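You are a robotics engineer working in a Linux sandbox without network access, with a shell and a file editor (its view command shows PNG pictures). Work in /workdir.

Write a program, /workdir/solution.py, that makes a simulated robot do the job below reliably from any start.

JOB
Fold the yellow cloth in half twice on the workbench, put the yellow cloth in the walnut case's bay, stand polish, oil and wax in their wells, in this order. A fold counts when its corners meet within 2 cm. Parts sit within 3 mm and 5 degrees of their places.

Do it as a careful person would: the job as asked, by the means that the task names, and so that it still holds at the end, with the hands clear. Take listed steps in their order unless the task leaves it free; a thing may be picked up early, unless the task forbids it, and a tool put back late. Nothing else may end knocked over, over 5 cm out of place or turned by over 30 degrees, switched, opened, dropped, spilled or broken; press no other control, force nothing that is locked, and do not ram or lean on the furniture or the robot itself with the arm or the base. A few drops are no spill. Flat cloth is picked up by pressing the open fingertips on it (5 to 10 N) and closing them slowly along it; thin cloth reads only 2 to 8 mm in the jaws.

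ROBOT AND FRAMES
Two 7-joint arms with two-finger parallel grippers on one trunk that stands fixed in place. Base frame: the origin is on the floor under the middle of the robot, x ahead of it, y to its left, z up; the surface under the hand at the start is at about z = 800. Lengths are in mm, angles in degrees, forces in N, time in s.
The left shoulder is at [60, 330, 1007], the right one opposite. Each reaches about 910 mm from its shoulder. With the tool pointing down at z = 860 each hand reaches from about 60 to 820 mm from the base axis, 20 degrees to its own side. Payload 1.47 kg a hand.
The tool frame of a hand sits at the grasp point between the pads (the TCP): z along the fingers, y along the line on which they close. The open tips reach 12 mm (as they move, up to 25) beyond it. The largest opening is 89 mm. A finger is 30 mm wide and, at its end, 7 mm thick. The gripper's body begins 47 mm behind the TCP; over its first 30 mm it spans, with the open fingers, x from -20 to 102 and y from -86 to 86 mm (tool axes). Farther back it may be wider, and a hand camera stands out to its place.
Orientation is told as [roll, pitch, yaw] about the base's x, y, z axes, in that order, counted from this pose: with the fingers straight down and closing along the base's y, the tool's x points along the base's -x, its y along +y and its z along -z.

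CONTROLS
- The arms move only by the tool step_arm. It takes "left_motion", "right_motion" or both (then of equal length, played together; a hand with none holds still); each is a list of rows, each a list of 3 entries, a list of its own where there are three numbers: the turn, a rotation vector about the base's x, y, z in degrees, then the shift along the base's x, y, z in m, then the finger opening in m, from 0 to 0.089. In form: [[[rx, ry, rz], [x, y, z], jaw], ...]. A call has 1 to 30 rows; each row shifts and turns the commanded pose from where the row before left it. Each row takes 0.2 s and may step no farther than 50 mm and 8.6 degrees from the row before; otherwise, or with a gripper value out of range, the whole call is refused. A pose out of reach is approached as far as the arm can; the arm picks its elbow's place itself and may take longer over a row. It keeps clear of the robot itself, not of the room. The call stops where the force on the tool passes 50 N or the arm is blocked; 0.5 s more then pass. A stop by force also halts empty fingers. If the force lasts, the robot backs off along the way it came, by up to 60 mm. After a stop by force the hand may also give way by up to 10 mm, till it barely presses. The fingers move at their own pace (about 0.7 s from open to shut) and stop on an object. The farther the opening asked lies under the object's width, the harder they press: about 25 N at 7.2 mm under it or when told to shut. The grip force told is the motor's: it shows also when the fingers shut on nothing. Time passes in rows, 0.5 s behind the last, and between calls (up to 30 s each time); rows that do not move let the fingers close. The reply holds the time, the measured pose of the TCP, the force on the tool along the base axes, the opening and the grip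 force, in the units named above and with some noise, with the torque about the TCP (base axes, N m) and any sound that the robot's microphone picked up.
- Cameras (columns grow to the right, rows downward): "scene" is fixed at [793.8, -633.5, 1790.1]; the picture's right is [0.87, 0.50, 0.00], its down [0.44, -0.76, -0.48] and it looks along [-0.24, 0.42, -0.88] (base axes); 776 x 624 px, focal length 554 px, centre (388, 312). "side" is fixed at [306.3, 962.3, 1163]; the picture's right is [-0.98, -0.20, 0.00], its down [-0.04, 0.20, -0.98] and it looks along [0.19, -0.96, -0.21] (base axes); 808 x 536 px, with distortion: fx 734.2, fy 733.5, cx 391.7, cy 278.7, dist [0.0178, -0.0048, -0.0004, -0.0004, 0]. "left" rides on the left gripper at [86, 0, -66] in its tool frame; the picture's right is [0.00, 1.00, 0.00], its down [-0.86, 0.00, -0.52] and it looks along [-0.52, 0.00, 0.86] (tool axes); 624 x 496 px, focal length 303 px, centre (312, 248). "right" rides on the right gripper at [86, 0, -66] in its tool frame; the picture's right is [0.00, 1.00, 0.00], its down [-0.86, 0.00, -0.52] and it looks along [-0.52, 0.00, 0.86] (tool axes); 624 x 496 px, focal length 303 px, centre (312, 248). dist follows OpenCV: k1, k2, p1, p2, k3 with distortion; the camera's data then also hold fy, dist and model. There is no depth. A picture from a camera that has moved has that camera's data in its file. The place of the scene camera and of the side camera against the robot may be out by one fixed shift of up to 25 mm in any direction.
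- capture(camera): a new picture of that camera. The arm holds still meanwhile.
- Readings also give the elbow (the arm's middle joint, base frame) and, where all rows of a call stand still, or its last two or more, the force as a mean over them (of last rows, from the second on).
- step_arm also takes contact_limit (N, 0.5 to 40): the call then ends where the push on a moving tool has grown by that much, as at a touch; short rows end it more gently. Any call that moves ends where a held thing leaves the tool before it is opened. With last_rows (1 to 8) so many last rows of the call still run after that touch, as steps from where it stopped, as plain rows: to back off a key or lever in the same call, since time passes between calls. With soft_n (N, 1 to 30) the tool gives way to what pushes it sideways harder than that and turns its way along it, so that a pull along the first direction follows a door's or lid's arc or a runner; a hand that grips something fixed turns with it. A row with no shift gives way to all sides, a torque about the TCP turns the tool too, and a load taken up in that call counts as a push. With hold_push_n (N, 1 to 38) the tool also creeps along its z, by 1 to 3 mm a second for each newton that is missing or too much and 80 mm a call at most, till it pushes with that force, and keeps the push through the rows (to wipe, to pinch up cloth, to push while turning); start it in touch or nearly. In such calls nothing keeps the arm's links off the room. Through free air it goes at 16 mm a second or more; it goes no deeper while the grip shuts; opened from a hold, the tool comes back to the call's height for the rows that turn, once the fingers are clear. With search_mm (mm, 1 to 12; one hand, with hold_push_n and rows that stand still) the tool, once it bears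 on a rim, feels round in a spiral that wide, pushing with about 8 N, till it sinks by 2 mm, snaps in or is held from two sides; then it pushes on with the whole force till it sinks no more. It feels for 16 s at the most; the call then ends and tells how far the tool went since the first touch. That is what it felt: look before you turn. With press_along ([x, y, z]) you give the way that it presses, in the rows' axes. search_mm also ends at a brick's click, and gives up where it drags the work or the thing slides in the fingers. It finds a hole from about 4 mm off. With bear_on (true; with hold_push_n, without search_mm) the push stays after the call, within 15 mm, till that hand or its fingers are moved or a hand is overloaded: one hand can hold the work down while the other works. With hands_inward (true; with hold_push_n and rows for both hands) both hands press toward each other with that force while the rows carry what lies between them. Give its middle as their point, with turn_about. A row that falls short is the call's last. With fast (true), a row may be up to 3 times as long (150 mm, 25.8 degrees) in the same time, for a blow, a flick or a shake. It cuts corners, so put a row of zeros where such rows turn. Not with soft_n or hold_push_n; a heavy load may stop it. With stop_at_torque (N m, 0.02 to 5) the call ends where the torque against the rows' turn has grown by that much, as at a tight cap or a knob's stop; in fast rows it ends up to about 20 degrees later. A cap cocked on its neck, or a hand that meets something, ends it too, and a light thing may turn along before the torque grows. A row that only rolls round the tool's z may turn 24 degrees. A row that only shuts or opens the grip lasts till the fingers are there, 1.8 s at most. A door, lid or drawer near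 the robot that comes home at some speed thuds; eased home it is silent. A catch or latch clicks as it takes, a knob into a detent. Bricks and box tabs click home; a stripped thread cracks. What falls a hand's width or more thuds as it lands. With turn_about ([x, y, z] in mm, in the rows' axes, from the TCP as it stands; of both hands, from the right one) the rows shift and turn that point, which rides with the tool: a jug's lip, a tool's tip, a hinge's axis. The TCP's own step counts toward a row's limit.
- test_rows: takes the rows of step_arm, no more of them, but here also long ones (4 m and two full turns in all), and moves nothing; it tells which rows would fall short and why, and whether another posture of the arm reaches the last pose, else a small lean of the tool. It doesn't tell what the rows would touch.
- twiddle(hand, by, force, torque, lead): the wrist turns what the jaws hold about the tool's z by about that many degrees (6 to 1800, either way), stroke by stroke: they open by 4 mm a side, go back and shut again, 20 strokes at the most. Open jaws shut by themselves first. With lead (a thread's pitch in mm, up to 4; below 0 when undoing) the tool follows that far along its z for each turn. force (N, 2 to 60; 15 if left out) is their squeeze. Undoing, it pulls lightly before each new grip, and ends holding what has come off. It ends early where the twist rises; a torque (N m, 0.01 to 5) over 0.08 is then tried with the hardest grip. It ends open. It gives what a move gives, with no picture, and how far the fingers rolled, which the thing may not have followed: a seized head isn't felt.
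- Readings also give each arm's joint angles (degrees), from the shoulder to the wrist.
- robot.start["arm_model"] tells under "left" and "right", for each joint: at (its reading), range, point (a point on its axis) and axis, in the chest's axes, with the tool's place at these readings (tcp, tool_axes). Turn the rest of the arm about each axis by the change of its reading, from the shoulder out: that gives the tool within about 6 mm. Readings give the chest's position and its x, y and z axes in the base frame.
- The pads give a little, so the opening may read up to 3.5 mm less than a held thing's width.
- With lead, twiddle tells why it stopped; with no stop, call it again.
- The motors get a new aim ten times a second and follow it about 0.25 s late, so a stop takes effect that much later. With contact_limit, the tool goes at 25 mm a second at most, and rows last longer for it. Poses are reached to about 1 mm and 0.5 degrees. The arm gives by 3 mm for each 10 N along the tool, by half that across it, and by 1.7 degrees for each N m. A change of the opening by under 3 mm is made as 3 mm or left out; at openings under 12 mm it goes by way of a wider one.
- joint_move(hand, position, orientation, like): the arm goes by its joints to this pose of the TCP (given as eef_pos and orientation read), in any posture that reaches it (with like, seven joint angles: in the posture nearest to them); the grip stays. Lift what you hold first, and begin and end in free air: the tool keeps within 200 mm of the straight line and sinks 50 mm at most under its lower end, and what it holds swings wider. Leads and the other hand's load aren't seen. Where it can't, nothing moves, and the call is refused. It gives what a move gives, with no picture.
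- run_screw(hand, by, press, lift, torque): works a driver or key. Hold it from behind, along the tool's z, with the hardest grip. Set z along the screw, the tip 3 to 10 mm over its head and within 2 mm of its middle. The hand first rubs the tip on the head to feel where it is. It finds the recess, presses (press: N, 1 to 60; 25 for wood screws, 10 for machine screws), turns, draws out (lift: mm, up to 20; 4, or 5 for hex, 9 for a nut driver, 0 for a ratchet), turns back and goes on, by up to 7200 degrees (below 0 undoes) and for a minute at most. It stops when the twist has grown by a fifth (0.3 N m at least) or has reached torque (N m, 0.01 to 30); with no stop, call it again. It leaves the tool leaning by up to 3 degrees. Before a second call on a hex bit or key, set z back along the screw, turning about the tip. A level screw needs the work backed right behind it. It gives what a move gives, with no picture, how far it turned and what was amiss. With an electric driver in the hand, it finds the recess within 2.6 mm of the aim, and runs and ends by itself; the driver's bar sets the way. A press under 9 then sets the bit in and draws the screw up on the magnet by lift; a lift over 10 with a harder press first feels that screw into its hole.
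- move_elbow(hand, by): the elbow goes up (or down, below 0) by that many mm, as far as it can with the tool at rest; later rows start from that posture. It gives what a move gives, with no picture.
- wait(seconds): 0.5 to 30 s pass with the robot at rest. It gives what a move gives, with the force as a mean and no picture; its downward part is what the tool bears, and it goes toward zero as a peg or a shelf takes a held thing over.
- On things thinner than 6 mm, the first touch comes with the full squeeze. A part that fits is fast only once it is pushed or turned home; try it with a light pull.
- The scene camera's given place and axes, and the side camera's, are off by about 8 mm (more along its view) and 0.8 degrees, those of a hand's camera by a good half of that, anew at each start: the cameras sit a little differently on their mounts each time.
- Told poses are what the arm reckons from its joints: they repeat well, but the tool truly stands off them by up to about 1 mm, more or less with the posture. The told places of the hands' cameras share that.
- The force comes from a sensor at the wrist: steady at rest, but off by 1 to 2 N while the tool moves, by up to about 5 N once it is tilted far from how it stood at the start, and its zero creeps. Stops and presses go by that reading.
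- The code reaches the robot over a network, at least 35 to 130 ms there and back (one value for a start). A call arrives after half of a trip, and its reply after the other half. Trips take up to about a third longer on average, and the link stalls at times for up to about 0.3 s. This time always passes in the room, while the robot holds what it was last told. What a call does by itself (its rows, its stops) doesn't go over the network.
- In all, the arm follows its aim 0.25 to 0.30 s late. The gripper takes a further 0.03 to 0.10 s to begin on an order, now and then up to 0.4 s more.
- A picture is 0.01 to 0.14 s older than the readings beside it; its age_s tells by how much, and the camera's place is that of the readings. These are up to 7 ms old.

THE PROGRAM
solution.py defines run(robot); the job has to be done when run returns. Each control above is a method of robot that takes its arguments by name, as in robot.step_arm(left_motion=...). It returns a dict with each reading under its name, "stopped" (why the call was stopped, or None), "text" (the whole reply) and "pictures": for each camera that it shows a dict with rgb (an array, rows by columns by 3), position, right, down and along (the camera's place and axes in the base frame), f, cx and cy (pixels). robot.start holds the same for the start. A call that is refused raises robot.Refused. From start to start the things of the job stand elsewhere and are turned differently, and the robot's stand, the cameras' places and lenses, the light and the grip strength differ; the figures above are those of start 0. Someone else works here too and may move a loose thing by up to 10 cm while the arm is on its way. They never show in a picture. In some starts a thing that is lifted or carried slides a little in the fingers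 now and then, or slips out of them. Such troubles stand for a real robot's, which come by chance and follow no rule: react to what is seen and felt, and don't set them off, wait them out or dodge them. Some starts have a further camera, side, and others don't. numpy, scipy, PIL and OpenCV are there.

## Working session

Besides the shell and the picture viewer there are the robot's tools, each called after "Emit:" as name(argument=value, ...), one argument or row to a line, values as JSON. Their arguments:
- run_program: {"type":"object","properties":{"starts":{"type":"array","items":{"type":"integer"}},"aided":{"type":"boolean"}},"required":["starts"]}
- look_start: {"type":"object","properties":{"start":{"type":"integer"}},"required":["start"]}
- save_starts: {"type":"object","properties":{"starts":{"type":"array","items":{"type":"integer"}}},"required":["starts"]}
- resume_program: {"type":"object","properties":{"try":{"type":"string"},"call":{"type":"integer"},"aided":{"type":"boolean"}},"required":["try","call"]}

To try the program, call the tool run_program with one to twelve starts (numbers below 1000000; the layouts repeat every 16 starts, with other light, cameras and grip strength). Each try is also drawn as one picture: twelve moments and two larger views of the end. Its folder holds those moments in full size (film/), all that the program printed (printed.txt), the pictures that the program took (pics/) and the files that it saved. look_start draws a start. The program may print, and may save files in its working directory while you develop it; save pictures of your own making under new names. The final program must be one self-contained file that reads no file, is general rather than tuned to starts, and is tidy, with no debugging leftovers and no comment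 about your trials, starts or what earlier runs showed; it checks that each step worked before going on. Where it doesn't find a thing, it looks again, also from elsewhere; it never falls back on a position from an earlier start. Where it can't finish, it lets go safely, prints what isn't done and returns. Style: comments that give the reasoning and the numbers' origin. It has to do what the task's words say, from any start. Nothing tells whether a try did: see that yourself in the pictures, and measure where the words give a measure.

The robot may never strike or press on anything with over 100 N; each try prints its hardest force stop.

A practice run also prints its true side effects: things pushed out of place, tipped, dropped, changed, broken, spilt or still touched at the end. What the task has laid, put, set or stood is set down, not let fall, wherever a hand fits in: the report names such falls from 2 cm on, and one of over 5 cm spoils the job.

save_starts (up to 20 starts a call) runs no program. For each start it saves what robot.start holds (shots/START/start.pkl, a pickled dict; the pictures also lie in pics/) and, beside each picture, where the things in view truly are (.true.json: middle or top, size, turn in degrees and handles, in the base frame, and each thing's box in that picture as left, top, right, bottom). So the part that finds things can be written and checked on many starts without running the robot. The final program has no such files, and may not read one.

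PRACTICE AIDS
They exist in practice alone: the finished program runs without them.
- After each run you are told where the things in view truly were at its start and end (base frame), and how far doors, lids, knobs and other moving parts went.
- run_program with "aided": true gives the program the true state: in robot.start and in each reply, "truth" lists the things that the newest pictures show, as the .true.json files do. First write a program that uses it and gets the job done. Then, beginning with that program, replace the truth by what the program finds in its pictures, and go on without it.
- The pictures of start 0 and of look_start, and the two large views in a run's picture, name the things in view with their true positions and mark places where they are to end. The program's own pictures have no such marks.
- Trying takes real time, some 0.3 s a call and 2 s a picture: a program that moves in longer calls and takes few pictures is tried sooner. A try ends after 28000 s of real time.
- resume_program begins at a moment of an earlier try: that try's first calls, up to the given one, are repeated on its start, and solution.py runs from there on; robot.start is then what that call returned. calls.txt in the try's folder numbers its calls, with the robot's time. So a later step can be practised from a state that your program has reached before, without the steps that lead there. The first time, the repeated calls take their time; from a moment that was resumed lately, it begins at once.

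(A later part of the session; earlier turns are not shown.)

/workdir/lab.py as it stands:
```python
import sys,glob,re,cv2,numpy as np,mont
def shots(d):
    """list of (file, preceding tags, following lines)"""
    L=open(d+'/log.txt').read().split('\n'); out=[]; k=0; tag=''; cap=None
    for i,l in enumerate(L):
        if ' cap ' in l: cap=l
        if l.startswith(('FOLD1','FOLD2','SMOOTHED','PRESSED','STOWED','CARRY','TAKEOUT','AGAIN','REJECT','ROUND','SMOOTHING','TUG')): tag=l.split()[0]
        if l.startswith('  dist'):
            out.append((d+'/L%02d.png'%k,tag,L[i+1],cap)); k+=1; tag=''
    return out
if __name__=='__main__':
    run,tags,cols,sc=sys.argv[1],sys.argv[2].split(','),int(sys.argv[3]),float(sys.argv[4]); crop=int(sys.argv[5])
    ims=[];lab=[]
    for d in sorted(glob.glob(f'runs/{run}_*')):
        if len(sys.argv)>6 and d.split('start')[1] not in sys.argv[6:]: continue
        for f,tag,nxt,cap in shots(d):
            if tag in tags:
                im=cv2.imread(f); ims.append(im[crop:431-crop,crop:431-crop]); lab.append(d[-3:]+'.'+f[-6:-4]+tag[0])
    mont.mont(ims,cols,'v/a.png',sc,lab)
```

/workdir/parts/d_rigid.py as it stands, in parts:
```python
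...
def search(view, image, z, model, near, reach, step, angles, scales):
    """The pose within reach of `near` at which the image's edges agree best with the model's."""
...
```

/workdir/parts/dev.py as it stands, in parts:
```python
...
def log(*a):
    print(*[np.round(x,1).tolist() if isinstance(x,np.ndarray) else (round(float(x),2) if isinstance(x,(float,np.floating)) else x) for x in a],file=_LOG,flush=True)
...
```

Emit:
run_program(
  starts=[184,185,186,187,188,189,190,191,192,193,194,195],
  aided=true,
)

```text
start 184: the program ran to its end; ended at 609 s after 245 calls; force stops 0; side effects: none; picture: runs/050_start184/film.png
truly, at the start (base frame, mm): yellow cloth middle [575.0, 291.0, 822.0], its own corners [[617.0, 304.0, 801.0], [558.0, 395.0, 801.0], [597.0, 330.0, 832.0], [554.0, 179.0, 805.0]], 23% lying open; workbench top [460.0, -30.0, 802.0], turned -90.0 degrees; walnut case's bay top [564.0, -243.0, 812.0], turned -91.0 degrees; walnut case middle [563.0, -283.0, 818.0], turned -91.0 degrees; guitar polish bottle middle [630.0, -479.0, 854.0], turned -88.0 degrees; fretboard oil bottle middle [555.0, -478.0, 846.0], turned -85.0 degrees; fret wax tin middle [480.0, -476.0, 822.0], turned -91.0 degrees; plywood board middle [628.0, -801.0, 977.0], turned -91.0 degrees; drill chuck middle [650.0, -800.0, 1132.0], turned to -0.2 degrees (shut 0.0, open 360.0); black neck bolt middle [744.0, 53.0, 840.0], turned -99.0 degrees; grip mat middle [635.0, -815.0, 972.0], its own corners [[502.0, -610.0, 972.0], [502.0, -1011.0, 972.0], [710.0, -1024.0, 972.0], [800.0, -610.0, 972.0]], 100% lying open; drill quill middle [650.0, -800.0, 1240.0], slid to 48.6 (shut 0.0, open 60.0); mahogany trial block middle [744.0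, 53.0, 818.0], turned -99.0 degrees; drill press table middle [645.0, -806.0, 954.0], slid to 0.0 (shut 0.0, open 40.0); cardboard sheet middle [626.0, -204.0, 802.0], turned -91.0 degrees
truly, at the end (base frame, mm): yellow cloth middle [370.0, 144.0, 813.0], its own corners [[418.0, 265.0, 823.0], [357.0, 20.0, 804.0], [311.0, 13.0, 804.0], [437.0, 233.0, 805.0]], 26% lying open; workbench top [460.0, -30.0, 802.0], turned -90.0 degrees; walnut case's bay top [565.0, -243.0, 812.0], turned -92.0 degrees; walnut case middle [564.0, -283.0, 818.0], turned -92.0 degrees; guitar polish bottle middle [631.0, -480.0, 854.0], turned -88.0 degrees; fretboard oil bottle middle [556.0, -478.0, 846.0], turned -85.0 degrees; fret wax tin middle [481.0, -476.0, 822.0], turned -92.0 degrees; vise jaw middle [208.0, 580.0, 858.0], slid to 80.0 (shut 0.0, open 90.0); vise handle middle [121.0, 580.0, 840.0], turned to 7200.0 degrees (shut 0.0, open 8100.0); oil bottle cap middle [620.0, 670.0, 943.0], turned -80.0 degrees
truly, parts that move: drill chuck turns from 0 (shut) to 360 (open) degrees: -0.2 at the start, -0.2 to -0.2 on the way, -0.2 at the end; drill quill slides from 0 (shut) to 60 (open) mm: 48.6 at the start, 48.6 to 48.6 on the way, 48.6 at the end; drill press table slides from 0 (shut) to 40 (open) mm: 0 at the start, 0 to 0 on the way, 0 at the end; vise jaw slides from 0 (shut) to 90 (open) mm: 80 at the start, 80 to 80 on the way, 80 at the end; vise handle turns from 0 (shut) to 8100 (open) degrees: 7200 at the start, 7200 to 7200 on the way, 7200 at the end

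start 185: the program ran to its end; ended at 619 s after 264 calls; force stops 0; side effects: none; picture: runs/050_start185/film.png
truly, at the start (base frame, mm): yellow cloth middle [680.0, 196.0, 823.0], its own corners [[731.0, 216.0, 801.0], [656.0, 312.0, 801.0], [735.0, 246.0, 824.0], [640.0, 72.0, 805.0]], 21% lying open; workbench top [560.0, -130.0, 802.0], turned -90.0 degrees; walnut case's bay top [659.0, -322.0, 812.0], turned -92.0 degrees; walnut case middle [657.0, -362.0, 818.0], turned -92.0 degrees; guitar polish bottle middle [724.0, -559.0, 854.0], turned -88.0 degrees; fretboard oil bottle middle [649.0, -557.0, 846.0], turned -85.0 degrees; fret wax tin middle [574.0, -555.0, 822.0], turned -92.0 degrees; left bench drawer middle [522.0, 100.0, 678.0], slid to 0.0 (shut 0.0, open 340.0); black neck bolt middle [841.0, -28.0, 840.0], turned -100.0 degrees
truly, at the end (base frame, mm): yellow cloth middle [544.0, 32.0, 805.0], its own corners [[454.0, 192.0, 819.0], [388.0, -80.0, 801.0], [655.0, -133.0, 804.0], [606.0, 124.0, 811.0]], 79% lying open; workbench top [560.0, -130.0, 802.0], turned -90.0 degrees; walnut case's bay top [659.0, -322.0, 812.0], turned -92.0 degrees; walnut case middle [658.0, -362.0, 818.0], turned -92.0 degrees; guitar polish bottle middle [724.0, -559.0, 854.0], turned -88.0 degrees; fretboard oil bottle middle [649.0, -557.0, 846.0], turned -85.0 degrees; fret wax tin middle [574.0, -555.0, 822.0], turned -92.0 degrees; vise jaw middle [308.0, 480.0, 858.0], slid to 80.0 (shut 0.0, open 90.0); vise handle middle [221.0, 480.0, 840.0], turned to 7200.0 degrees (shut 0.0, open 8100.0)
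truly, parts that move: left bench drawer slides from 0 (shut) to 340 (open) mm: 0 at the start, 0 to 0 on the way, 0 at the end; vise jaw slides from 0 (shut) to 90 (open) mm: 80 at the start, 80 to 80 on the way, 80 at the end; vise handle turns from 0 (shut) to 8100 (open) degrees: 7200 at the start, 7200 to 7200 on the way, 7200 at the end; right bench drawer slides from 0 (shut) to 340 (open) mm: 0 at the start, 0 to 0 on the way, 0 at the end

start 186: the program ran to its end; ended at 785 s after 333 calls; force stops 0; side effects: none; picture: runs/050_start186/film.png
truly, at the start (base frame, mm): yellow cloth middle [561.0, 266.0, 823.0], its own corners [[610.0, 275.0, 801.0], [569.0, 387.0, 801.0], [623.0, 303.0, 808.0], [513.0, 222.0, 801.0]], 22% lying open; workbench top [460.0, -30.0, 802.0], turned -90.0 degrees; walnut case's bay top [572.0, -240.0, 812.0], turned -90.0 degrees; walnut case middle [572.0, -280.0, 818.0], turned -90.0 degrees; guitar polish bottle middle [645.0, -475.0, 854.0], turned -87.0 degrees; fretboard oil bottle middle [570.0, -475.0, 846.0], turned -84.0 degrees; fret wax tin middle [495.0, -475.0, 822.0], turned -90.0 degrees; black neck bolt middle [747.0, 59.0, 840.0], turned -98.0 degrees; mahogany trial block middle [747.0, 59.0, 818.0], turned -98.0 degrees; cardboard sheet middle [634.0, -200.0, 802.0], turned -90.0 degrees; pencil middle [771.0, -111.0, 808.0], turned -82.0 degrees; left bench drawer middle [422.0, 200.0, 678.0], slid to 0.0 (shut 0.0, open 340.0)
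truly, at the end (base frame, mm): yellow cloth middle [366.0, 151.0, 812.0], its own corners [[289.0, 184.0, 801.0], [383.0, 101.0, 801.0], [341.0, 66.0, 801.0], [300.0, 140.0, 802.0]], 24% lying open; workbench top [460.0, -30.0, 802.0], turned -90.0 degrees; walnut case's bay top [576.0, -242.0, 812.0], turned -91.0 degrees; walnut case middle [576.0, -282.0, 818.0], turned -91.0 degrees; guitar polish bottle middle [645.0, -475.0, 854.0], turned -87.0 degrees; fretboard oil bottle middle [570.0, -475.0, 846.0], turned -84.0 degrees; fret wax tin middle [495.0, -475.0, 822.0], turned -90.0 degrees; vise jaw middle [208.0, 580.0, 858.0], slid to 80.0 (shut 0.0, open 90.0); vise handle middle [121.0, 580.0, 840.0], turned to 7200.0 degrees (shut 0.0, open 8100.0); oil bottle cap middle [620.0, 670.0, 943.0], turned -80.0 degrees; finishing oil bottle middle [620.0, 670.0, 874.0], turned -80.0 degrees
truly, parts that move: left bench drawer slides from 0 (shut) to 340 (open) mm: 0 at the start, 0 to 0 on the way, 0 at the end; right bench drawer slides from 0 (shut) to 340 (open) mm: 0 at the start, 0 to 0 on the way, 0 at the end; vise jaw slides from 0 (shut) to 90 (open) mm: 80 at the start, 80 to 80 on the way, 80 at the end; vise handle turns from 0 (shut) to 8100 (open) degrees: 7200 at the start, 7200 to 7200 on the way, 7200 at the end

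start 187: the program ran to its end; ended at 632 s after 255 calls; force stops 0; side effects: none; picture: runs/050_start187/film.png
truly, at the start (base frame, mm): yellow cloth middle [626.0, 340.0, 820.0], its own corners [[664.0, 367.0, 801.0], [594.0, 449.0, 811.0], [676.0, 392.0, 819.0], [563.0, 245.0, 804.0]], 24% lying open; workbench top [510.0, 20.0, 802.0], turned -90.0 degrees; walnut case's bay top [627.0, -177.0, 812.0], turned -91.0 degrees; walnut case middle [626.0, -217.0, 818.0], turned -91.0 degrees; guitar polish bottle middle [694.0, -414.0, 854.0], turned -88.0 degrees; fretboard oil bottle middle [619.0, -412.0, 846.0], turned -85.0 degrees; fret wax tin middle [544.0, -410.0, 822.0], turned -91.0 degrees; plywood board middle [678.0, -751.0, 977.0], turned -91.0 degrees; drill chuck middle [700.0, -750.0, 1132.0], turned to -0.2 degrees (shut 0.0, open 360.0); grip mat middle [685.0, -765.0, 972.0], its own corners [[552.0, -560.0, 972.0], [552.0, -961.0, 972.0], [760.0, -974.0, 972.0], [850.0, -560.0, 972.0]], 100% lying open; drill press table middle [695.0, -757.0, 954.0], slid to 0.0 (shut 0.0, open 40.0); left bench drawer middle [472.0, 250.0, 678.0], slid to 0.0 (shut 0.0, open 340.0); drill quill middle [700.0, -750.0, 1240.0], slid to 48.6 (shut 0.0, open 60.0)
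truly, at the end (base frame, mm): yellow cloth middle [380.0, 43.0, 804.0], its own corners [[317.0, 125.0, 801.0], [281.0, 66.0, 805.0], [278.0, 66.0, 809.0], [321.0, 120.0, 802.0]], 29% lying open; workbench top [510.0, 20.0, 802.0], turned -90.0 degrees; walnut case's bay top [627.0, -177.0, 812.0], turned -91.0 degrees; walnut case middle [626.0, -217.0, 818.0], turned -91.0 degrees; guitar polish bottle middle [694.0, -414.0, 854.0], turned -88.0 degrees; fretboard oil bottle middle [619.0, -412.0, 846.0], turned -85.0 degrees; fret wax tin middle [544.0, -410.0, 822.0], turned -91.0 degrees; vise jaw middle [258.0, 630.0, 858.0], slid to 80.0 (shut 0.0, open 90.0); vise handle middle [171.0, 630.0, 840.0], turned to 7200.0 degrees (shut 0.0, open 8100.0); left bench drawer middle [472.0, 250.0, 678.0], slid to 0.0 (shut 0.0, open 340.0)
truly, parts that move: drill chuck turns from 0 (shut) to 360 (open) degrees: -0.2 at the start, -0.2 to -0.2 on the way, -0.2 at the end; drill press table slides from 0 (shut) to 40 (open) mm: 0 at the start, 0 to 0 on the way, 0 at the end; left bench drawer slides from 0 (shut) to 340 (open) mm: 0 at the start, 0 to 0 on the way, 0 at the end; drill quill slides from 0 (shut) to 60 (open) mm: 48.6 at the start, 48.6 to 48.6 on the way, 48.6 at the end; right bench drawer slides from 0 (shut) to 340 (open) mm: 0 at the start, 0 to 0 on the way, 0 at the end; vise jaw slides from 0 (shut) to 90 (open) mm: 80 at the start, 80 to 80 on the way, 80 at the end; vise handle turns from 0 (shut) to 8100 (open) degrees: 7200 at the start, 7200 to 7200 on the way, 7200 at the end

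start 188: the program ran to its end; ended at 688 s after 292 calls; force stops 0; side effects: none; picture: runs/050_start188/film.png
truly, at the start (base frame, mm): yellow cloth middle [585.0, 186.0, 826.0], its own corners [[636.0, 189.0, 801.0], [589.0, 273.0, 801.0], [632.0, 197.0, 840.0], [557.0, 75.0, 805.0]], 20% lying open; workbench top [460.0, -130.0, 802.0], turned -90.0 degrees; walnut case's bay top [570.0, -317.0, 812.0], turned -91.0 degrees; walnut case middle [570.0, -357.0, 818.0], turned -91.0 degrees; guitar polish bottle middle [641.0, -553.0, 854.0], turned -87.0 degrees; fretboard oil bottle middle [566.0, -552.0, 846.0], turned -84.0 degrees; fret wax tin middle [491.0, -551.0, 822.0], turned -91.0 degrees; right bench drawer middle [422.0, -480.0, 678.0], slid to 0.0 (shut 0.0, open 340.0); black neck bolt middle [747.0, -19.0, 840.0], turned -99.0 degrees; cardboard sheet middle [632.0, -278.0, 802.0], turned -90.0 degrees; long hex key middle [717.0, -545.0, 814.0], turned -13.0 degrees; steel threaded insert middle [717.0, -409.0, 810.0], turned -71.0 degrees; mahogany trial block middle [747.0, -19.0, 818.0], turned -99.0 degrees; left bench drawer middle [422.0, 100.0, 678.0], slid to 0.0 (shut 0.0, open 340.0); brass threaded insert middle [748.0, -324.0, 810.0], turned -71.0 degrees
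truly, at the end (base frame, mm): yellow cloth middle [388.0, 4.0, 802.0], its own corners [[463.0, -156.0, 818.0], [479.0, 129.0, 806.0], [275.0, 174.0, 805.0], [231.0, -118.0, 810.0]], 83% lying open; workbench top [460.0, -130.0, 802.0], turned -90.0 degrees; walnut case's bay top [589.0, -322.0, 812.0], turned -94.0 degrees; walnut case middle [587.0, -361.0, 818.0], turned -94.0 degrees; guitar polish bottle middle [647.0, -561.0, 854.0], turned -90.0 degrees; fretboard oil bottle middle [572.0, -556.0, 846.0], turned -87.0 degrees; fret wax tin middle [498.0, -551.0, 822.0], turned -94.0 degrees; vise jaw middle [208.0, 480.0, 858.0], slid to 80.0 (shut 0.0, open 90.0); vise handle middle [121.0, 480.0, 840.0], turned to 7200.0 degrees (shut 0.0, open 8100.0); oil bottle cap middle [620.0, 570.0, 943.0], turned -80.0 degrees; finishing oil bottle middle [620.0, 570.0, 874.0], turned -80.0 degrees
truly, parts that move: right bench drawer slides from 0 (shut) to 340 (open) mm: 0 at the start, 0 to 0 on the way, 0 at the end; left bench drawer slides from 0 (shut) to 340 (open) mm: 0 at the start, 0 to 0 on the way, 0 at the end; vise jaw slides from 0 (shut) to 90 (open) mm: 80 at the start, 80 to 80 on the way, 80 at the end; vise handle turns from 0 (shut) to 8100 (open) degrees: 7200 at the start, 7200 to 7200 on the way, 7200 at the end

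start 189: the program ran to its end; ended at 609 s after 263 calls; force stops 0; side effects: none; picture: runs/050_start189/film.png
truly, at the start (base frame, mm): yellow cloth middle [637.0, 355.0, 818.0], its own corners [[681.0, 365.0, 801.0], [628.0, 442.0, 801.0], [701.0, 376.0, 816.0], [593.0, 258.0, 805.0]], 19% lying open; workbench top [510.0, 20.0, 802.0], turned -90.0 degrees; walnut case's bay top [615.0, -166.0, 812.0], turned -93.0 degrees; walnut case middle [613.0, -206.0, 818.0], turned -93.0 degrees; guitar polish bottle middle [675.0, -405.0, 854.0], turned -90.0 degrees; fretboard oil bottle middle [600.0, -401.0, 846.0], turned -87.0 degrees; fret wax tin middle [525.0, -396.0, 822.0], turned -93.0 degrees; plywood board middle [678.0, -751.0, 977.0], turned -91.0 degrees; grip mat middle [685.0, -765.0, 972.0], its own corners [[552.0, -560.0, 972.0], [552.0, -961.0, 972.0], [760.0, -974.0, 972.0], [850.0, -560.0, 972.0]], 100% lying open; drill chuck middle [700.0, -750.0, 1132.0], turned to -0.2 degrees (shut 0.0, open 360.0); drill press table middle [695.0, -757.0, 954.0], slid to 0.0 (shut 0.0, open 40.0); black neck bolt middle [804.0, 124.0, 840.0], turned -101.0 degrees; mahogany trial block middle [804.0, 124.0, 818.0], turned -101.0 degrees; cardboard sheet middle [678.0, -130.0, 802.0], turned -93.0 degrees; drill quill middle [700.0, -750.0, 1240.0], slid to 48.6 (shut 0.0, open 60.0)
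truly, at the end (base frame, mm): yellow cloth middle [430.0, 129.0, 803.0], its own corners [[299.0, -26.0, 807.0], [572.0, -14.0, 807.0], [573.0, 282.0, 803.0], [277.0, 262.0, 801.0]], 97% lying open; workbench top [510.0, 20.0, 802.0], turned -90.0 degrees; walnut case's bay top [615.0, -166.0, 812.0], turned -93.0 degrees; walnut case middle [613.0, -206.0, 818.0], turned -93.0 degrees; guitar polish bottle middle [675.0, -405.0, 854.0], turned -90.0 degrees; fretboard oil bottle middle [600.0, -401.0, 846.0], turned -87.0 degrees; fret wax tin middle [525.0, -396.0, 822.0], turned -93.0 degrees; vise jaw middle [258.0, 630.0, 858.0], slid to 80.0 (shut 0.0, open 90.0); vise handle middle [171.0, 630.0, 840.0], turned to 7200.0 degrees (shut 0.0, open 8100.0)
truly, parts that move: drill chuck turns from 0 (shut) to 360 (open) degrees: -0.2 at the start, -0.2 to -0.2 on the way, -0.2 at the end; drill press table slides from 0 (shut) to 40 (open) mm: 0 at the start, 0 to 0 on the way, 0 at the end; drill quill slides from 0 (shut) to 60 (open) mm: 48.6 at the start, 48.6 to 48.6 on the way, 48.6 at the end; vise jaw slides from 0 (shut) to 90 (open) mm: 80 at the start, 80 to 80 on the way, 80 at the end; vise handle turns from 0 (shut) to 8100 (open) degrees: 7200 at the start, 7200 to 7200 on the way, 7200 at the end

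start 190: the program ran to its end; ended at 674 s after 291 calls; force stops 0; side effects: none; picture: runs/050_start190/film.png
truly, at the start (base frame, mm): yellow cloth middle [618.0, 313.0, 825.0], its own corners [[671.0, 320.0, 801.0], [614.0, 402.0, 801.0], [674.0, 351.0, 827.0], [574.0, 215.0, 806.0]], 19% lying open; workbench top [510.0, 20.0, 802.0], turned -90.0 degrees; walnut case's bay top [604.0, -192.0, 812.0], turned -93.0 degrees; walnut case middle [602.0, -232.0, 818.0], turned -93.0 degrees; guitar polish bottle middle [666.0, -430.0, 854.0], turned -89.0 degrees; fretboard oil bottle middle [592.0, -427.0, 846.0], turned -86.0 degrees; fret wax tin middle [517.0, -424.0, 822.0], turned -93.0 degrees; black neck bolt middle [791.0, 99.0, 840.0], turned -101.0 degrees; cardboard sheet middle [667.0, -155.0, 802.0], turned -92.0 degrees; mahogany trial block middle [791.0, 99.0, 818.0], turned -101.0 degrees; steel threaded insert middle [748.0, -289.0, 810.0], turned -73.0 degrees
truly, at the end (base frame, mm): yellow cloth middle [377.0, 1.0, 805.0], its own corners [[276.0, 31.0, 801.0], [268.0, -10.0, 801.0], [330.0, 92.0, 801.0], [327.0, 84.0, 801.0]], 31% lying open; workbench top [510.0, 20.0, 802.0], turned -90.0 degrees; walnut case's bay top [605.0, -192.0, 812.0], turned -93.0 degrees; walnut case middle [603.0, -232.0, 818.0], turned -93.0 degrees; guitar polish bottle middle [667.0, -431.0, 854.0], turned -89.0 degrees; fretboard oil bottle middle [592.0, -427.0, 846.0], turned -86.0 degrees; fret wax tin middle [517.0, -424.0, 822.0], turned -93.0 degrees; vise jaw middle [258.0, 630.0, 858.0], slid to 80.0 (shut 0.0, open 90.0); vise handle middle [171.0, 630.0, 840.0], turned to 7200.0 degrees (shut 0.0, open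 8100.0)
truly, parts that move: vise jaw slides from 0 (shut) to 90 (open) mm: 80 at the start, 80 to 80 on the way, 80 at the end; vise handle turns from 0 (shut) to 8100 (open) degrees: 7200 at the start, 7200 to 7200 on the way, 7200 at the end

start 191: the program ran to its end; ended at 613 s after 249 calls; force stops 0; side effects: none; picture: runs/050_start191/film.png
truly, at the start (base frame, mm): yellow cloth middle [593.0, 286.0, 818.0], its own corners [[627.0, 301.0, 801.0], [558.0, 373.0, 801.0], [647.0, 325.0, 804.0], [567.0, 175.0, 808.0]], 20% lying open; workbench top [460.0, -30.0, 802.0], turned -90.0 degrees; walnut case's bay top [558.0, -211.0, 812.0], turned -92.0 degrees; walnut case middle [557.0, -251.0, 818.0], turned -92.0 degrees; guitar polish bottle middle [625.0, -448.0, 854.0], turned -88.0 degrees; fretboard oil bottle middle [550.0, -446.0, 846.0], turned -85.0 degrees; fret wax tin middle [475.0, -444.0, 822.0], turned -92.0 degrees; cardboard sheet middle [620.0, -173.0, 802.0], turned -91.0 degrees; black neck bolt middle [739.0, 84.0, 840.0], turned -100.0 degrees; mahogany trial block middle [739.0, 84.0, 818.0], turned -100.0 degrees
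truly, at the end (base frame, mm): yellow cloth middle [468.0, 151.0, 809.0], its own corners [[310.0, 200.0, 814.0], [540.0, 191.0, 811.0], [561.0, -34.0, 804.0], [564.0, 240.0, 801.0]], 43% lying open; workbench top [460.0, -30.0, 802.0], turned -90.0 degrees; walnut case's bay top [560.0, -212.0, 812.0], turned -92.0 degrees; walnut case middle [559.0, -252.0, 818.0], turned -92.0 degrees; guitar polish bottle middle [626.0, -449.0, 854.0], turned -88.0 degrees; fretboard oil bottle middle [551.0, -447.0, 846.0], turned -85.0 degrees; fret wax tin middle [476.0, -444.0, 822.0], turned -92.0 degrees; vise jaw middle [208.0, 580.0, 858.0], slid to 80.0 (shut 0.0, open 90.0); vise handle middle [121.0, 580.0, 840.0], turned to 7200.0 degrees (shut 0.0, open 8100.0); oil bottle cap middle [620.0, 670.0, 943.0], turned -80.0 degrees; finishing oil bottle middle [620.0, 670.0, 874.0], turned -80.0 degrees
truly, parts that move: vise jaw slides from 0 (shut) to 90 (open) mm: 80 at the start, 80 to 80 on the way, 80 at the end; vise handle turns from 0 (shut) to 8100 (open) degrees: 7200 at the start, 7200 to 7200 on the way, 7200 at the end

start 192: the program ran to its end; ended at 609 s after 255 calls; force stops 0; side effects: none; picture: runs/050_start192/film.png
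truly, at the start (base frame, mm): yellow cloth middle [577.0, 200.0, 822.0], its own corners [[623.0, 234.0, 801.0], [542.0, 296.0, 801.0], [626.0, 258.0, 815.0], [552.0, 113.0, 805.0]], 21% lying open; workbench top [460.0, -80.0, 802.0], turned -90.0 degrees; walnut case's bay top [559.0, -274.0, 812.0], turned -92.0 degrees; walnut case middle [558.0, -314.0, 818.0], turned -92.0 degrees; guitar polish bottle middle [623.0, -512.0, 854.0], turned -89.0 degrees; fretboard oil bottle middle [548.0, -509.0, 846.0], turned -86.0 degrees; fret wax tin middle [473.0, -506.0, 822.0], turned -92.0 degrees; black neck bolt middle [743.0, 19.0, 840.0], turned -100.0 degrees; mahogany trial block middle [743.0, 19.0, 818.0], turned -100.0 degrees; cardboard sheet middle [622.0, -237.0, 802.0], turned -92.0 degrees; pencil middle [762.0, -152.0, 808.0], turned -84.0 degrees
truly, at the end (base frame, mm): yellow cloth middle [386.0, 152.0, 808.0], its own corners [[332.0, -17.0, 805.0], [461.0, 149.0, 817.0], [453.0, 136.0, 807.0], [435.0, 154.0, 801.0]], 36% lying open; workbench top [460.0, -80.0, 802.0], turned -90.0 degrees; walnut case's bay top [563.0, -275.0, 812.0], turned -93.0 degrees; walnut case middle [561.0, -315.0, 818.0], turned -93.0 degrees; guitar polish bottle middle [625.0, -513.0, 854.0], turned -89.0 degrees; fretboard oil bottle middle [550.0, -510.0, 846.0], turned -86.0 degrees; fret wax tin middle [475.0, -506.0, 822.0], turned -93.0 degrees; vise jaw middle [208.0, 530.0, 858.0], slid to 80.0 (shut 0.0, open 90.0); vise handle middle [121.0, 530.0, 840.0], turned to 7200.0 degrees (shut 0.0, open 8100.0); finishing oil bottle middle [620.0, 620.0, 874.0], turned -80.0 degrees
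truly, parts that move: vise jaw slides from 0 (shut) to 90 (open) mm: 80 at the start, 80 to 80 on the way, 80 at the end; vise handle turns from 0 (shut) to 8100 (open) degrees: 7200 at the start, 7200 to 7200 on the way, 7200 at the end

start 193: the program ran to its end; ended at 606 s after 268 calls; force stops 0; side effects: none; picture: runs/050_start193/film.png
truly, at the start (base frame, mm): yellow cloth middle [592.0, 291.0, 824.0], its own corners [[634.0, 300.0, 801.0], [585.0, 385.0, 801.0], [659.0, 342.0, 801.0], [552.0, 189.0, 804.0]], 22% lying open; workbench top [460.0, -30.0, 802.0], turned -90.0 degrees; walnut case's bay top [563.0, -225.0, 812.0], turned -93.0 degrees; walnut case middle [561.0, -265.0, 818.0], turned -93.0 degrees; guitar polish bottle middle [625.0, -463.0, 854.0], turned -89.0 degrees; fretboard oil bottle middle [550.0, -459.0, 846.0], turned -86.0 degrees; fret wax tin middle [475.0, -456.0, 822.0], turned -93.0 degrees; cardboard sheet middle [625.0, -187.0, 802.0], turned -92.0 degrees; right bench drawer middle [421.0, -380.0, 678.0], slid to 0.0 (shut 0.0, open 340.0); steel threaded insert middle [706.0, -321.0, 810.0], turned -73.0 degrees; left bench drawer middle [422.0, 200.0, 678.0], slid to 0.0 (shut 0.0, open 340.0); long hex key middle [701.0, -457.0, 814.0], turned -15.0 degrees; black neck bolt middle [749.0, 67.0, 840.0], turned -101.0 degrees; mahogany trial block middle [749.0, 67.0, 818.0], turned -101.0 degrees; brass threaded insert middle [740.0, -238.0, 810.0], turned -73.0 degrees
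truly, at the end (base frame, mm): yellow cloth middle [397.0, 200.0, 808.0], its own corners [[398.0, 95.0, 803.0], [317.0, 165.0, 801.0], [377.0, 142.0, 803.0], [441.0, 95.0, 810.0]], 30% lying open; workbench top [460.0, -30.0, 802.0], turned -90.0 degrees; walnut case's bay top [563.0, -225.0, 812.0], turned -93.0 degrees; walnut case middle [561.0, -265.0, 818.0], turned -93.0 degrees; guitar polish bottle middle [625.0, -463.0, 854.0], turned -89.0 degrees; fretboard oil bottle middle [550.0, -459.0, 846.0], turned -86.0 degrees; fret wax tin middle [475.0, -456.0, 822.0], turned -93.0 degrees; vise jaw middle [208.0, 580.0, 858.0], slid to 80.0 (shut 0.0, open 90.0); vise handle middle [121.0, 580.0, 840.0], turned to 7200.0 degrees (shut 0.0, open 8100.0); oil bottle cap middle [620.0, 670.0, 943.0], turned -80.0 degrees; finishing oil bottle middle [620.0, 670.0, 874.0], turned -80.0 degrees
truly, parts that move: right bench drawer slides from 0 (shut) to 340 (open) mm: 0 at the start, 0 to 0 on the way, 0 at the end; left bench drawer slides from 0 (shut) to 340 (open) mm: 0 at the start, 0 to 0 on the way, 0 at the end; vise jaw slides from 0 (shut) to 90 (open) mm: 80 at the start, 80 to 80 on the way, 80 at the end; vise handle turns from 0 (shut) to 8100 (open) degrees: 7200 at the start, 7200 to 7200 on the way, 7200 at the end

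start 194: the program ran to its end; ended at 612 s after 256 calls; force stops 0; side effects: none; picture: runs/050_start194/film.png
truly, at the start (base frame, mm): yellow cloth middle [652.0, 329.0, 820.0], its own corners [[688.0, 338.0, 801.0], [626.0, 420.0, 801.0], [705.0, 352.0, 801.0], [667.0, 214.0, 805.0]], 21% lying open; workbench top [510.0, 20.0, 802.0], turned -90.0 degrees; walnut case's bay top [622.0, -185.0, 812.0], turned -91.0 degrees; walnut case middle [621.0, -225.0, 818.0], turned -91.0 degrees; guitar polish bottle middle [691.0, -420.0, 854.0], turned -87.0 degrees; fretboard oil bottle middle [616.0, -419.0, 846.0], turned -84.0 degrees; fret wax tin middle [541.0, -418.0, 822.0], turned -91.0 degrees; drill chuck middle [700.0, -750.0, 1132.0], turned to -0.2 degrees (shut 0.0, open 360.0); plywood board middle [678.0, -751.0, 977.0], turned -91.0 degrees; drill quill middle [700.0, -750.0, 1240.0], slid to 48.6 (shut 0.0, open 60.0); grip mat middle [685.0, -765.0, 972.0], its own corners [[552.0, -560.0, 972.0], [552.0, -961.0, 972.0], [760.0, -974.0, 972.0], [850.0, -560.0, 972.0]], 100% lying open; drill press table middle [695.0, -757.0, 954.0], slid to 0.0 (shut 0.0, open 40.0)
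truly, at the end (base frame, mm): yellow cloth middle [513.0, 153.0, 805.0], its own corners [[567.0, -17.0, 810.0], [358.0, 46.0, 804.0], [424.0, 329.0, 802.0], [553.0, 243.0, 824.0]], 74% lying open; workbench top [510.0, 20.0, 802.0], turned -90.0 degrees; walnut case's bay top [622.0, -184.0, 812.0], turned -91.0 degrees; walnut case middle [622.0, -224.0, 818.0], turned -91.0 degrees; guitar polish bottle middle [692.0, -420.0, 854.0], turned -87.0 degrees; fretboard oil bottle middle [617.0, -419.0, 846.0], turned -84.0 degrees; fret wax tin middle [542.0, -418.0, 822.0], turned -91.0 degrees; vise jaw middle [258.0, 630.0, 858.0], slid to 80.0 (shut 0.0, open 90.0); vise handle middle [171.0, 630.0, 840.0], turned to 7200.0 degrees (shut 0.0, open 8100.0)
truly, parts that move: drill chuck turns from 0 (shut) to 360 (open) degrees: -0.2 at the start, -0.2 to -0.2 on the way, -0.2 at the end; drill quill slides from 0 (shut) to 60 (open) mm: 48.6 at the start, 48.6 to 48.6 on the way, 48.6 at the end; drill press table slides from 0 (shut) to 40 (open) mm: 0 at the start, 0 to 0 on the way, 0 at the end; left bench drawer slides from 0 (shut) to 340 (open) mm: 0 at the start, 0 to 0 on the way, 0 at the end; right bench drawer slides from 0 (shut) to 340 (open) mm: 0 at the start, 0 to 0 on the way, 0 at the end; vise jaw slides from 0 (shut) to 90 (open) mm: 80 at the start, 80 to 80 on the way, 80 at the end; vise handle turns from 0 (shut) to 8100 (open) degrees: 7200 at the start, 7200 to 7200 on the way, 7200 at the end

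start 195: the program ran to its end; ended at 600 s after 251 calls; force stops 0; side effects: none; picture: runs/050_start195/film.png
truly, at the start (base frame, mm): yellow cloth middle [605.0, 319.0, 820.0], its own corners [[644.0, 340.0, 801.0], [573.0, 413.0, 801.0], [623.0, 360.0, 827.0], [622.0, 197.0, 804.0]], 23% lying open; workbench top [460.0, 20.0, 802.0], turned -90.0 degrees; walnut case's bay top [579.0, -184.0, 812.0], turned -90.0 degrees; walnut case middle [579.0, -224.0, 818.0], turned -90.0 degrees; guitar polish bottle middle [653.0, -419.0, 854.0], turned -86.0 degrees; fretboard oil bottle middle [578.0, -420.0, 846.0], turned -83.0 degrees; fret wax tin middle [503.0, -420.0, 822.0], turned -90.0 degrees; cardboard sheet middle [639.0, -144.0, 802.0], turned -89.0 degrees
truly, at the end (base frame, mm): yellow cloth middle [383.0, 160.0, 809.0], its own corners [[380.0, 123.0, 801.0], [368.0, -31.0, 801.0], [459.0, 186.0, 801.0], [410.0, 325.0, 817.0]], 54% lying open; workbench top [460.0, 20.0, 802.0], turned -90.0 degrees; walnut case's bay top [579.0, -184.0, 812.0], turned -90.0 degrees; walnut case middle [579.0, -224.0, 818.0], turned -90.0 degrees; guitar polish bottle middle [653.0, -419.0, 854.0], turned -86.0 degrees; fretboard oil bottle middle [578.0, -419.0, 846.0], turned -83.0 degrees; fret wax tin middle [503.0, -420.0, 822.0], turned -90.0 degrees; vise jaw middle [208.0, 630.0, 858.0], slid to 80.0 (shut 0.0, open 90.0); vise handle middle [121.0, 630.0, 840.0], turned to 7200.0 degrees (shut 0.0, open 8100.0); finishing oil bottle middle [620.0, 720.0, 874.0], turned -80.0 degrees
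truly, parts that move: left bench drawer slides from 0 (shut) to 340 (open) mm: 0 at the start, 0 to 0 on the way, 0 at the end; right bench drawer slides from 0 (shut) to 340 (open) mm: 0 at the start, 0 to 0 on the way, 0 at the end; vise jaw slides from 0 (shut) to 90 (open) mm: 80 at the start, 80 to 80 on the way, 80 at the end; vise handle turns from 0 (shut) to 8100 (open) degrees: 7200 at the start, 7200 to 7200 on the way, 7200 at the end
```

```bash
cd /workdir; python3 an9.py 050 | cut -c1-200; cat an10.py | head -30
```

```text
184 
   t174 S1 [289 145 293 144] [2 0 1 0] [2 0 3 5] -1 g(1,-2)(2,2) 
      M2 2,24 S4.0 9|0.9 26 U4.0 9|0.4 26 TAKEB 
   t513 S1 [293 144 294 143] [2 0 2 1] [0 1 5 3] 0 g(2,-7)(4,2) 
      M2 4.5,24 S2.0 28|2.4 14 U2.0 27|2.4 14 S2 [141 147 158 178] [31 39 26 28] [8 5 6 31] -3 G94 top21 REJEC
185 
   t326 S1 [289 142 294 144] [2 0 1 1] [1 1 3 4] 0 g(-2,-3)(2,5) 
      M2 2,19 S5.2 3|2.8 26 U4.8 2|2.8 26 S2 [140 147 149 146] [1 0 0 0] [1 1 4 2] 1 G17 top17 
        CARRY STOWED S2 [141 150 163 142] [5 1 1 0] [6 7 7 6] -10 G30 top36 REJEC TAKEO
186 
   t233 S1 [290 146 293 144] [2 0 3 1] [2 0 6 4] 0 g(1,-1)(0,1) 
      M2 2,19 S4.0 9|2.4 28 U2.4 5|2.4 28 S2 [139 178 158 151] [1 38 28 35] [0 5 30 13] -2 G75 top28 REJEC 
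   t448 S1 [289 146 297 142] [3 1 1 0] [2 1 7 8] 0 g(4,-9)(-1,3) 
      M2 2,24 S3.2 11|0.8 7 U1.9 8|0.0 0 TAKEB 
   t660 S1 [292 140 292 146] [3 1 1 1] [0 2 3 5] 0 g(3,-1)(1,4) 
      M2 4.5,19 S3.2 11|2.9 27 U2.4 9|2.4 27 S2 [139 133 152 153] [6 2 1 0] [3 0 5 7] 6 G10 top22 
        CARRY STOWED S2 [143 147 151 147] [5 2 1 1] [6 8 7 3] -18 G9 top40 TAKEO
187 
   t199 S1 [290 142 296 146] [2 0 3 1] [0 2 2 7] 0 g(-1,-1)(-1,6) 
      M2 2,24 S4.3 7|2.9 21 U2.5 2|2.9 22 S2 [145 160 152 164] [1 36 19 28] [1 6 16 17] -1 G81 top34 REJEC 
   t570 S1 [291 142 297 146] [3 2 1 1] [1 9 7 4] 0 g(3,-6)(4,5) 
      M2 2,19 S2.9 5|2.9 21 U2.2 3|2.9 21 S2 [139 184 162 148] [2 41 34 32] [2 3 41 3] 1 G71 top28 REJEC
188 
   t349 S1 [292 142 305 140] [5 11 7 0] [1 11 11 6] -2 g(-1,-12)(27,21) REJEC 
   t628 S1 [291 150 310 141] [8 20 2 1] [1 1 24 3] 1 g(2,-16)(29,22) REJEC
189 
   t205 S1 [290 148 300 140] [2 0 1 1] [3 0 10 5] 0 g(3,-11)(7,9) REJEC 
   t373 
   t423 
   t506 
   t560
190 
   t199 S1 [289 145 295 145] [2 0 3 0] [0 0 6 4] 0 g(0,-2)(2,2) 
      M2 2,24 S2.0 10|2.9 28 U2.0 10|2.9 27 S2 [140 178 164 154] [1 40 29 35] [0 6 35 13] -1 G78 top26 REJEC 
   t611 S1 [289 146 298 141] [2 0 3 0] [1 0 8 7] 0 g(6,-11)(2,0) 
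      M2 2,24 S2.9 27|4.9 4 U2.0 28|4.3 3 S2 [140 170 187 186] [39 40 29 39] [0 13 24 47] -8 G119 top29 REJEC
191 
   t297 S1 [288 144 299 143] [3 1 2 1] [0 0 5 8] -1 g(9,-9)(2,4) 
      M2 2,24 S2.0 9|2.8 23 U2.0 9|2.8 23 S2 [136 177 163 143] [1 31 28 5] [1 1 38 1] 0 G59 top26 REJEC
192 
   t197 S1 [288 142 291 146] [4 1 2 0] [1 1 5 5] 0 g(0,-2)(1,2) 
      M2 2,24 S3.3 12|1.5 17 U2.0 9|1.5 17 S2 [162 138 204 197] [8 39 29 24] [3 14 0 58] -13 G146 top38 REJEC TAKEB
193 
   t305 S1 [291 143 298 144] [1 0 0 2] [0 7 8 7] 0 g(-2,-17)(7,8) 
      M2 2,24 S2.7 22|2.7 20 U1.5 22|2.7 20 S2 [138 177 172 146] [37 18 17 34] [2 1 30 9] -1 G85 top28 REJEC 
   t520 S1 [291 143 296 146] [2 0 1 0] [1 2 8 5] 0 g(1,-7)(0,7) 
      M2 4.5,19 S2.1 19|2.7 19 U1.5 19|2.7 19 S2 [139 164 159 160] [2 37 17 23] [0 5 21 17] 0 G75 top21 REJEC
194 
   t135 S1 [288 142 298 143] [4 0 1 0] [1 2 4 5] 0 g(-1,-4)(3,7) 
      M2 4.5,19 S2.0 6|2.0 24 U2.0 6|2.0 24 S2 [176 161 236 171] [24 13 10 12] [14 28 0 28] -23 G206 top38 REJEC 
   t395 S1 [288 144 294 146] [2 1 1 0] [0 2 5 3] 0 g(0,-2)(4,6) 
      M2 2,19 S2.0 27|2.3 27 U1.6 27|2.3 28 S2 [143 162 157 160] [1 37 19 28] [2 3 19 12] 0 G81 top28 REJEC
195 
   t210 S1 [293 146 292 146] [1 0 1 0] [0 0 5 3] 0 g(-2,0)(-7,12) 
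      M2 4.5,24 S2.0 27|4.0 7 U2.0 27|4.0 5 S2 [142 195 172 163] [42 39 36 38] [0 7 49 18] -3 G109 top25 REJEC 
   t473 S1 [293 146 295 144] [1 0 1 1] [1 0 6 5] 0 g(2,-4)(3,6) 
      M2 4.5,19 S2.0 27|2.8 22 U2.0 27|2.4 22 S2 [145 153 165 184] [1 36 21 18] [0 6 8 37] 0 G79 top28 REJEC
import sys,glob,re,ast,numpy as np
for d in sorted(glob.glob(f'runs/{sys.argv[1]}_start*')):
    L=open(d+'/log.txt').read().split('\n'); out=[]; t=0
    for i,l in enumerate(L):
        m=re.match(r'#\d+ t=([\d.]+)',l)
        if m: t=float(m.group(1)); continue
        if l.startswith('flat?'):
            p=l.split(' ',2); sp,wo,bl=[ast.literal_eval(x) for x in re.findall(r'\[.*?\]',p[2])]; sh=float(p[1])
            out.append('%d'%(sh*100)+('(%d,%d,%d)'%(289-min(sp),max(wo),max(bl)) if sh>0.9 else ''))
        elif l.startswith('ROUND'): out.append('H' if 'True' in l else 'T')
        elif l.startswith('LAY'): out[-1]+='>' if l.endswith(' 1.0') else '<'
        elif l.startswith(('SMOOTHING','TUG','M1','M2','TAKEB','CARRY')): out.append({'SM':'s','TU':'tug','M1':'*M1@%d*'%t,'M2':'M2','TA':'tb','CA':'C'}[l[:2]])
    print(d[-3:],' '.join(out))
```

```bash
cd /workdir && for d in 050_start185 050_start190 050_start193 049_start180 049_start179 049_start183; do echo $d; grep -m1 -A9 "^M2" runs/$d/log.txt | grep "^#" | sed -n 2,6p | cut -c1-175; done; ls runs | tail -30 | tr '\n' ' '
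```

```text
050_start185
#154 t=360.1(7s) l[376.9, 0.7, 829.8] [0, 25, 179] F[-2.3, 0.5, 10.1] w31.6 g0| r[498.7, 1.3, 828.6] [0, -15, 179] F[-1.7, -0.9, 9.9] w31.6 g0| 
#155 t=361.5(6s) l[377.6, 0.0, 829.8] [0, 25, 179] F[-2.7, 1.6, 14.1] w32.0 g2| r[498.5, 1.5, 828.5] [0, -14, 179] F[-2.6, -1.5, 15.8] w32.4 g1| 
#156 t=362.9(6s) l[379.1, -0.6, 829.6] [0, 25, 179] F[-4.1, 2.0, 20.0] w32.4 g2| r[498.4, 2.2, 828.4] [0, -14, 179] F[-3.3, -2.9, 20.7] w32.8 g3| 
#157 t=369.1(36s) l[381.3, -1.3, 829.8] [1, 26, 179] F[-0.8, 0.6, 19.7] w5.2 g3| r[499.6, 3.5, 828.3] [0, -14, 180] F[-2.2, -1.6, 21.1] w2.8 g26| 
#158 t=370.7(21s) l[379.2, 3.2, 880.5] [0, 25, 179] F[0.5, -0.3, -0.5] w4.8 g3| r[495.0, 0.6, 877.5] [0, -15, 180] F[-0.3, 0.4, 0.1] w2.8 g26| 
050_start190
#100 t=235.4(8s) l[324.2, -1.3, 829.5] [0, 25, 180] F[-1.2, 1.9, 8.5] w30.7 g1| r[445.7, 2.7, 828.4] [0, -15, -180] F[0.5, 0.0, 7.6] w31.9 g1| 
#101 t=236.8(6s) l[325.4, -2.0, 829.2] [0, 25, 180] F[-2.1, 4.3, 16.5] w31.6 g2| r[445.4, 3.7, 828.1] [0, -14, -180] F[-0.5, -1.2, 15.8] w32.8 g2| 
#102 t=238.7(9s) l[328.0, -5.3, 827.8] [1, 25, -180] F[-3.7, 0.6, 18.8] w33.9 g4| r[445.2, 4.4, 827.6] [0, -14, 180] F[-2.4, -3.0, 26.0] w33.6 g4| 
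#103 t=249.3(52s) l[329.7, -9.2, 829.7] [1, 25, -180] F[-3.2, -3.6, 25.1] w2.0 g10| r[446.1, 8.4, 828.0] [-1, -13, -179] F[0.6, 2.4, 24.1] w2.9 g28| 
#104 t=251.1(18s) l[328.8, -0.4, 877.5] [0, 25, -180] F[-0.3, 0.6, -0.3] w2.0 g10| r[441.1, 2.0, 877.8] [0, -15, -180] F[-0.4, -0.2, 0.6] w2.9 g28| 
050_start193
#149 t=338.3(10s) l[276.5, 2.3, 830.2] [0, 25, 179] F[-2.0, 1.2, 9.6] w30.3 g0| r[400.5, 1.0, 828.8] [0, -15, 179] F[-1.2, -1.5, 9.0] w32.1 g0| 
#150 t=339.7(8s) l[277.5, 1.2, 830.0] [0, 25, 179] F[-2.3, 1.2, 14.4] w30.9 g0| r[400.5, 1.6, 828.6] [0, -14, 179] F[-2.6, -3.2, 16.8] w32.7 g2| 
#151 t=341.1(7s) l[279.0, -0.5, 829.8] [0, 25, 179] F[-5.1, 3.1, 24.5] w32.1 g3| r[400.5, 2.2, 828.5] [0, -14, 179] F[-2.7, -4.2, 25.1] w33.6 g4| 
#152 t=342.9(12s) l[281.5, -2.4, 830.0] [0, 25, 179] F[-2.5, 0.8, 25.0] w2.7 g23| r[401.7, 3.9, 828.3] [-1, -14, 179] F[-1.3, -1.9, 24.4] w2.7 g21| 
#153 t=344.4(15s) l[280.3, 3.6, 883.1] [0, 25, 179] F[-0.6, 0.2, -0.1] w1.5 g22| r[395.8, 0.3, 879.5] [0, -15, 179] F[-1.1, -0.5, -0.6] w2.7 g20| 
049_start180
#125 t=291.8(10s) l[315.6, 36.7, 827.3] [0, 14, -180] F[-4.2, 3.4, 16.9] w34.4 g3| r[446.6, 40.2, 828.1] [0, -19, 180] F[-0.3, -3.4, 20.0] w34.8 g3| 
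#126 t=297.9(44s) l[317.0, 36.8, 827.5] [0, 14, -180] F[-3.5, 6.1, 19.7] w4.0 g10| r[445.9, 41.8, 828.5] [-1, -19, 180] F[-0.3, -0.5, 18.9] w3.6 g11| 
#127 t=299.1(12s) l[315.9, 38.1, 839.0] [0, 14, -180] F[0.4, -1.1, -0.2] w4.0 g9| r[441.3, 38.7, 834.5] [0, -20, 180] F[0.0, 0.3, -0.1] w3.1 g10| 
#128 t=300.3(10s) l[314.0, 38.2, 835.1] [0, 14, 180] F[0.4, -0.8, -0.1] w24.0 g0| 
#129 t=302.2(16s) l[317.4, 37.0, 828.5] [0, 14, 180] F[-1.4, -0.4, 6.8] w24.0 g0| 
049_start179
#100 t=230.2(11s) l[265.2, 6.4, 829.8] [0, 25, 179] F[-2.6, 2.6, 20.3] w30.4 g3| r[389.7, 9.4, 828.5] [0, -14, 179] F[-1.0, -2.7, 19.2] w30.4 g2| 
#101 t=236.4(39s) l[266.0, 6.7, 829.2] [0, 25, 179] F[-0.6, 2.3, 19.4] w4.0 g5| r[389.7, 10.7, 828.7] [0, -14, 179] F[-1.1, -1.3, 20.5] w4.3 g4| 
#102 t=238.2(12s) l[265.2, 10.3, 884.1] [0, 25, 179] F[0.1, -0.1, -0.2] w1.9 g28| r[387.1, 8.2, 880.8] [0, -15, 179] F[-0.2, 0.5, -0.3] w4.0 g4| 
#103 cap left [[257, 119, 809], [259, -102, 804], [266, -114, 801], [261, 118, 806]] 0.4 867.0
#104 t=241.8(25s) l[168.2, 69.4, 985.0] [0, 25, 90] F[-0.2, -0.6, -0.3] w1.9 g27| r[167.5, -53.1, 984.9] [0, -15, 90] F[0.4, 1.5, 0.5] w4.0 g3| 
049_start183
#62 t=142.8(9s) l[321.6, -7.7, 829.4] [0, 25, -179] F[-2.4, 0.9, 12.1] w34.0 g2| r[447.1, 2.2, 827.3] [0, -14, -178] F[-0.5, -1.4, 12.3] w34.4 g1| 
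#63 t=149.0(50s) l[322.6, -7.6, 829.8] [0, 25, -179] F[-0.2, -0.1, 12.9] w2.8 g10| r[446.7, 3.7, 827.4] [-1, -15, -178] F[-1.5, -1.3, 13.8] w2.8 g28| 
#64 t=150.4(15s) l[321.7, -4.0, 881.5] [0, 25, -179] F[-0.2, 0.2, 0.0] w2.8 g10| r[443.9, 1.2, 880.0] [0, -15, -178] F[-0.6, -1.8, 0.3] w2.8 g28| 
#65 cap left [[321, -114, 801], [311, 101, 801], [309, 96, 802], [318, -114, 805]] 0.39 871.0
#66 t=154.5(33s) l[224.3, 60.6, 984.0] [0, 25, 89] F[-0.5, 0.0, -0.1] w2.8 g10| r[224.2, -61.2, 983.8] [0, -15, 89] F[-0.9, -0.3, 0.2] w2.8 g28| 
043_start151 044_start151 045_start151 046_start151 047_start151 048_start151 049_start172 049_start173 049_start174 049_start175 049_start176 049_start177 049_start178 049_start179 049_start180 049_start181 049_start182 049_start183 050_start184 050_start185 050_start186 050_start187 050_start188 050_start189 050_start190 050_start191 050_start192 050_start193 050_start194 050_start195 
```

```bash
cd /workdir && cat > an11.py <<'E'
import sys,glob,re,ast,numpy as np
def corners(l):
    m=re.search(r'cap \w+ (\[\[.*?\]\]) ([\d.]+) ([\d.]+)',l); return np.array(ast.literal_eval(m.group(1)),float) if m else None
for r in sys.argv[1:]:
  for d in sorted(glob.glob(f'runs/{r}_start*')):
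    L=open(d+'/log.txt').read().split('\n'); C=None; order=None
    for l in L:
        c=corners(l)
        if c is not None: C=c
        if l.startswith('seen2'):
            G=np.linalg.norm(C[:,None]-C,axis=2).max()
            if G>45: order=None; continue
            if C[:,2].min()<809: order=np.argsort(C[:,2],kind='stable')
            if order is None: continue
            a=np.radians(int(l.split()[-1])); R=np.array([[np.cos(a),np.sin(a)],[-np.sin(a),np.cos(a)]])
            P=(C[order,:2]-C[:,:2].mean(0))@R.T
            print(d[5:8],d[-3:],'bay ' if C[:,2].min()>=809 else 'bench',order,' '.join('(%d,%d,%d)'%(*p,z-800) for p,z in zip(P.round(),C[order,2])),'G%d'%G,re.sub(r'[, ]+',' ',l[6:]))
E
python3 an11.py 049 050; python3 lab.py 050 FOLD2,STOWED 4 1.0 85 185 186
```

```text
049 176 bench [1 2 3 0] (-6,-6,1) (-2,-2,1) (12,2,1) (-3,6,4) G19 [144 150 149 147] [1 0 1 0] [1 2 5 3] 0
049 176 bay  [1 2 3 0] (-9,-4,30) (0,1,37) (15,7,42) (-6,-4,33) G28 [147 148 157 144] [3 7 1 2] [6 7 13 5] -18
049 179 bench [0 2 3 1] (4,2,1) (-16,-8,1) (9,1,2) (4,5,6) G25 [147 160 149 150] [1 1 1 2] [3 3 12 2] 1
049 179 bay  [0 2 3 1] (2,6,12) (-10,-10,17) (4,4,14) (4,0,20) G21 [142 164 159 139] [2 0 0 1] [7 2 16 2] 0
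049 180 bench [3 2 1 0] (6,1,1) (-2,-1,2) (-2,0,7) (-2,-1,8) G11 [144 148 146 145] [1 0 1 0] [1 3 0 10] 0
049 180 bay  [3 2 1 0] (2,1,13) (0,0,13) (-1,1,20) (0,-2,19) G7 [146 150 142 145] [3 0 2 2] [6 6 0 7] 0
049 183 bench [0 1 2 3] (-3,-1,1) (-3,-2,1) (8,2,1) (-2,0,8) G12 [145 144 145 148] [0 2 0 0] [2 5 1 3] 0
049 183 bay  [0 1 2 3] (-3,-5,14) (-4,6,13) (4,11,12) (3,-11,16) G22 [139 154 156 143] [8 1 2 2] [10 8 6 10] -7
050 185 bench [2 3 0 1] (10,4,1) (-3,-1,6) (-2,-2,7) (-4,0,11) G17 [140 147 149 146] [1 0 0 0] [1 1 4 2] 1
050 185 bay  [2 3 0 1] (7,15,15) (-2,6,27) (-4,-8,18) (-1,-14,20) G30 [141 150 163 142] [5 1 1 0] [6 7 7 6] -10
050 186 bench [1 2 3 0] (6,-4,1) (-3,1,1) (-4,-3,2) (1,5,5) G10 [139 133 152 153] [6 2 1 0] [3 0 5 7] 6
050 186 bay  [1 2 3 0] (5,2,32) (0,0,35) (-3,-2,34) (-1,1,37) G9 [143 147 151 147] [5 2 1 1] [6 8 7 3] -18
```

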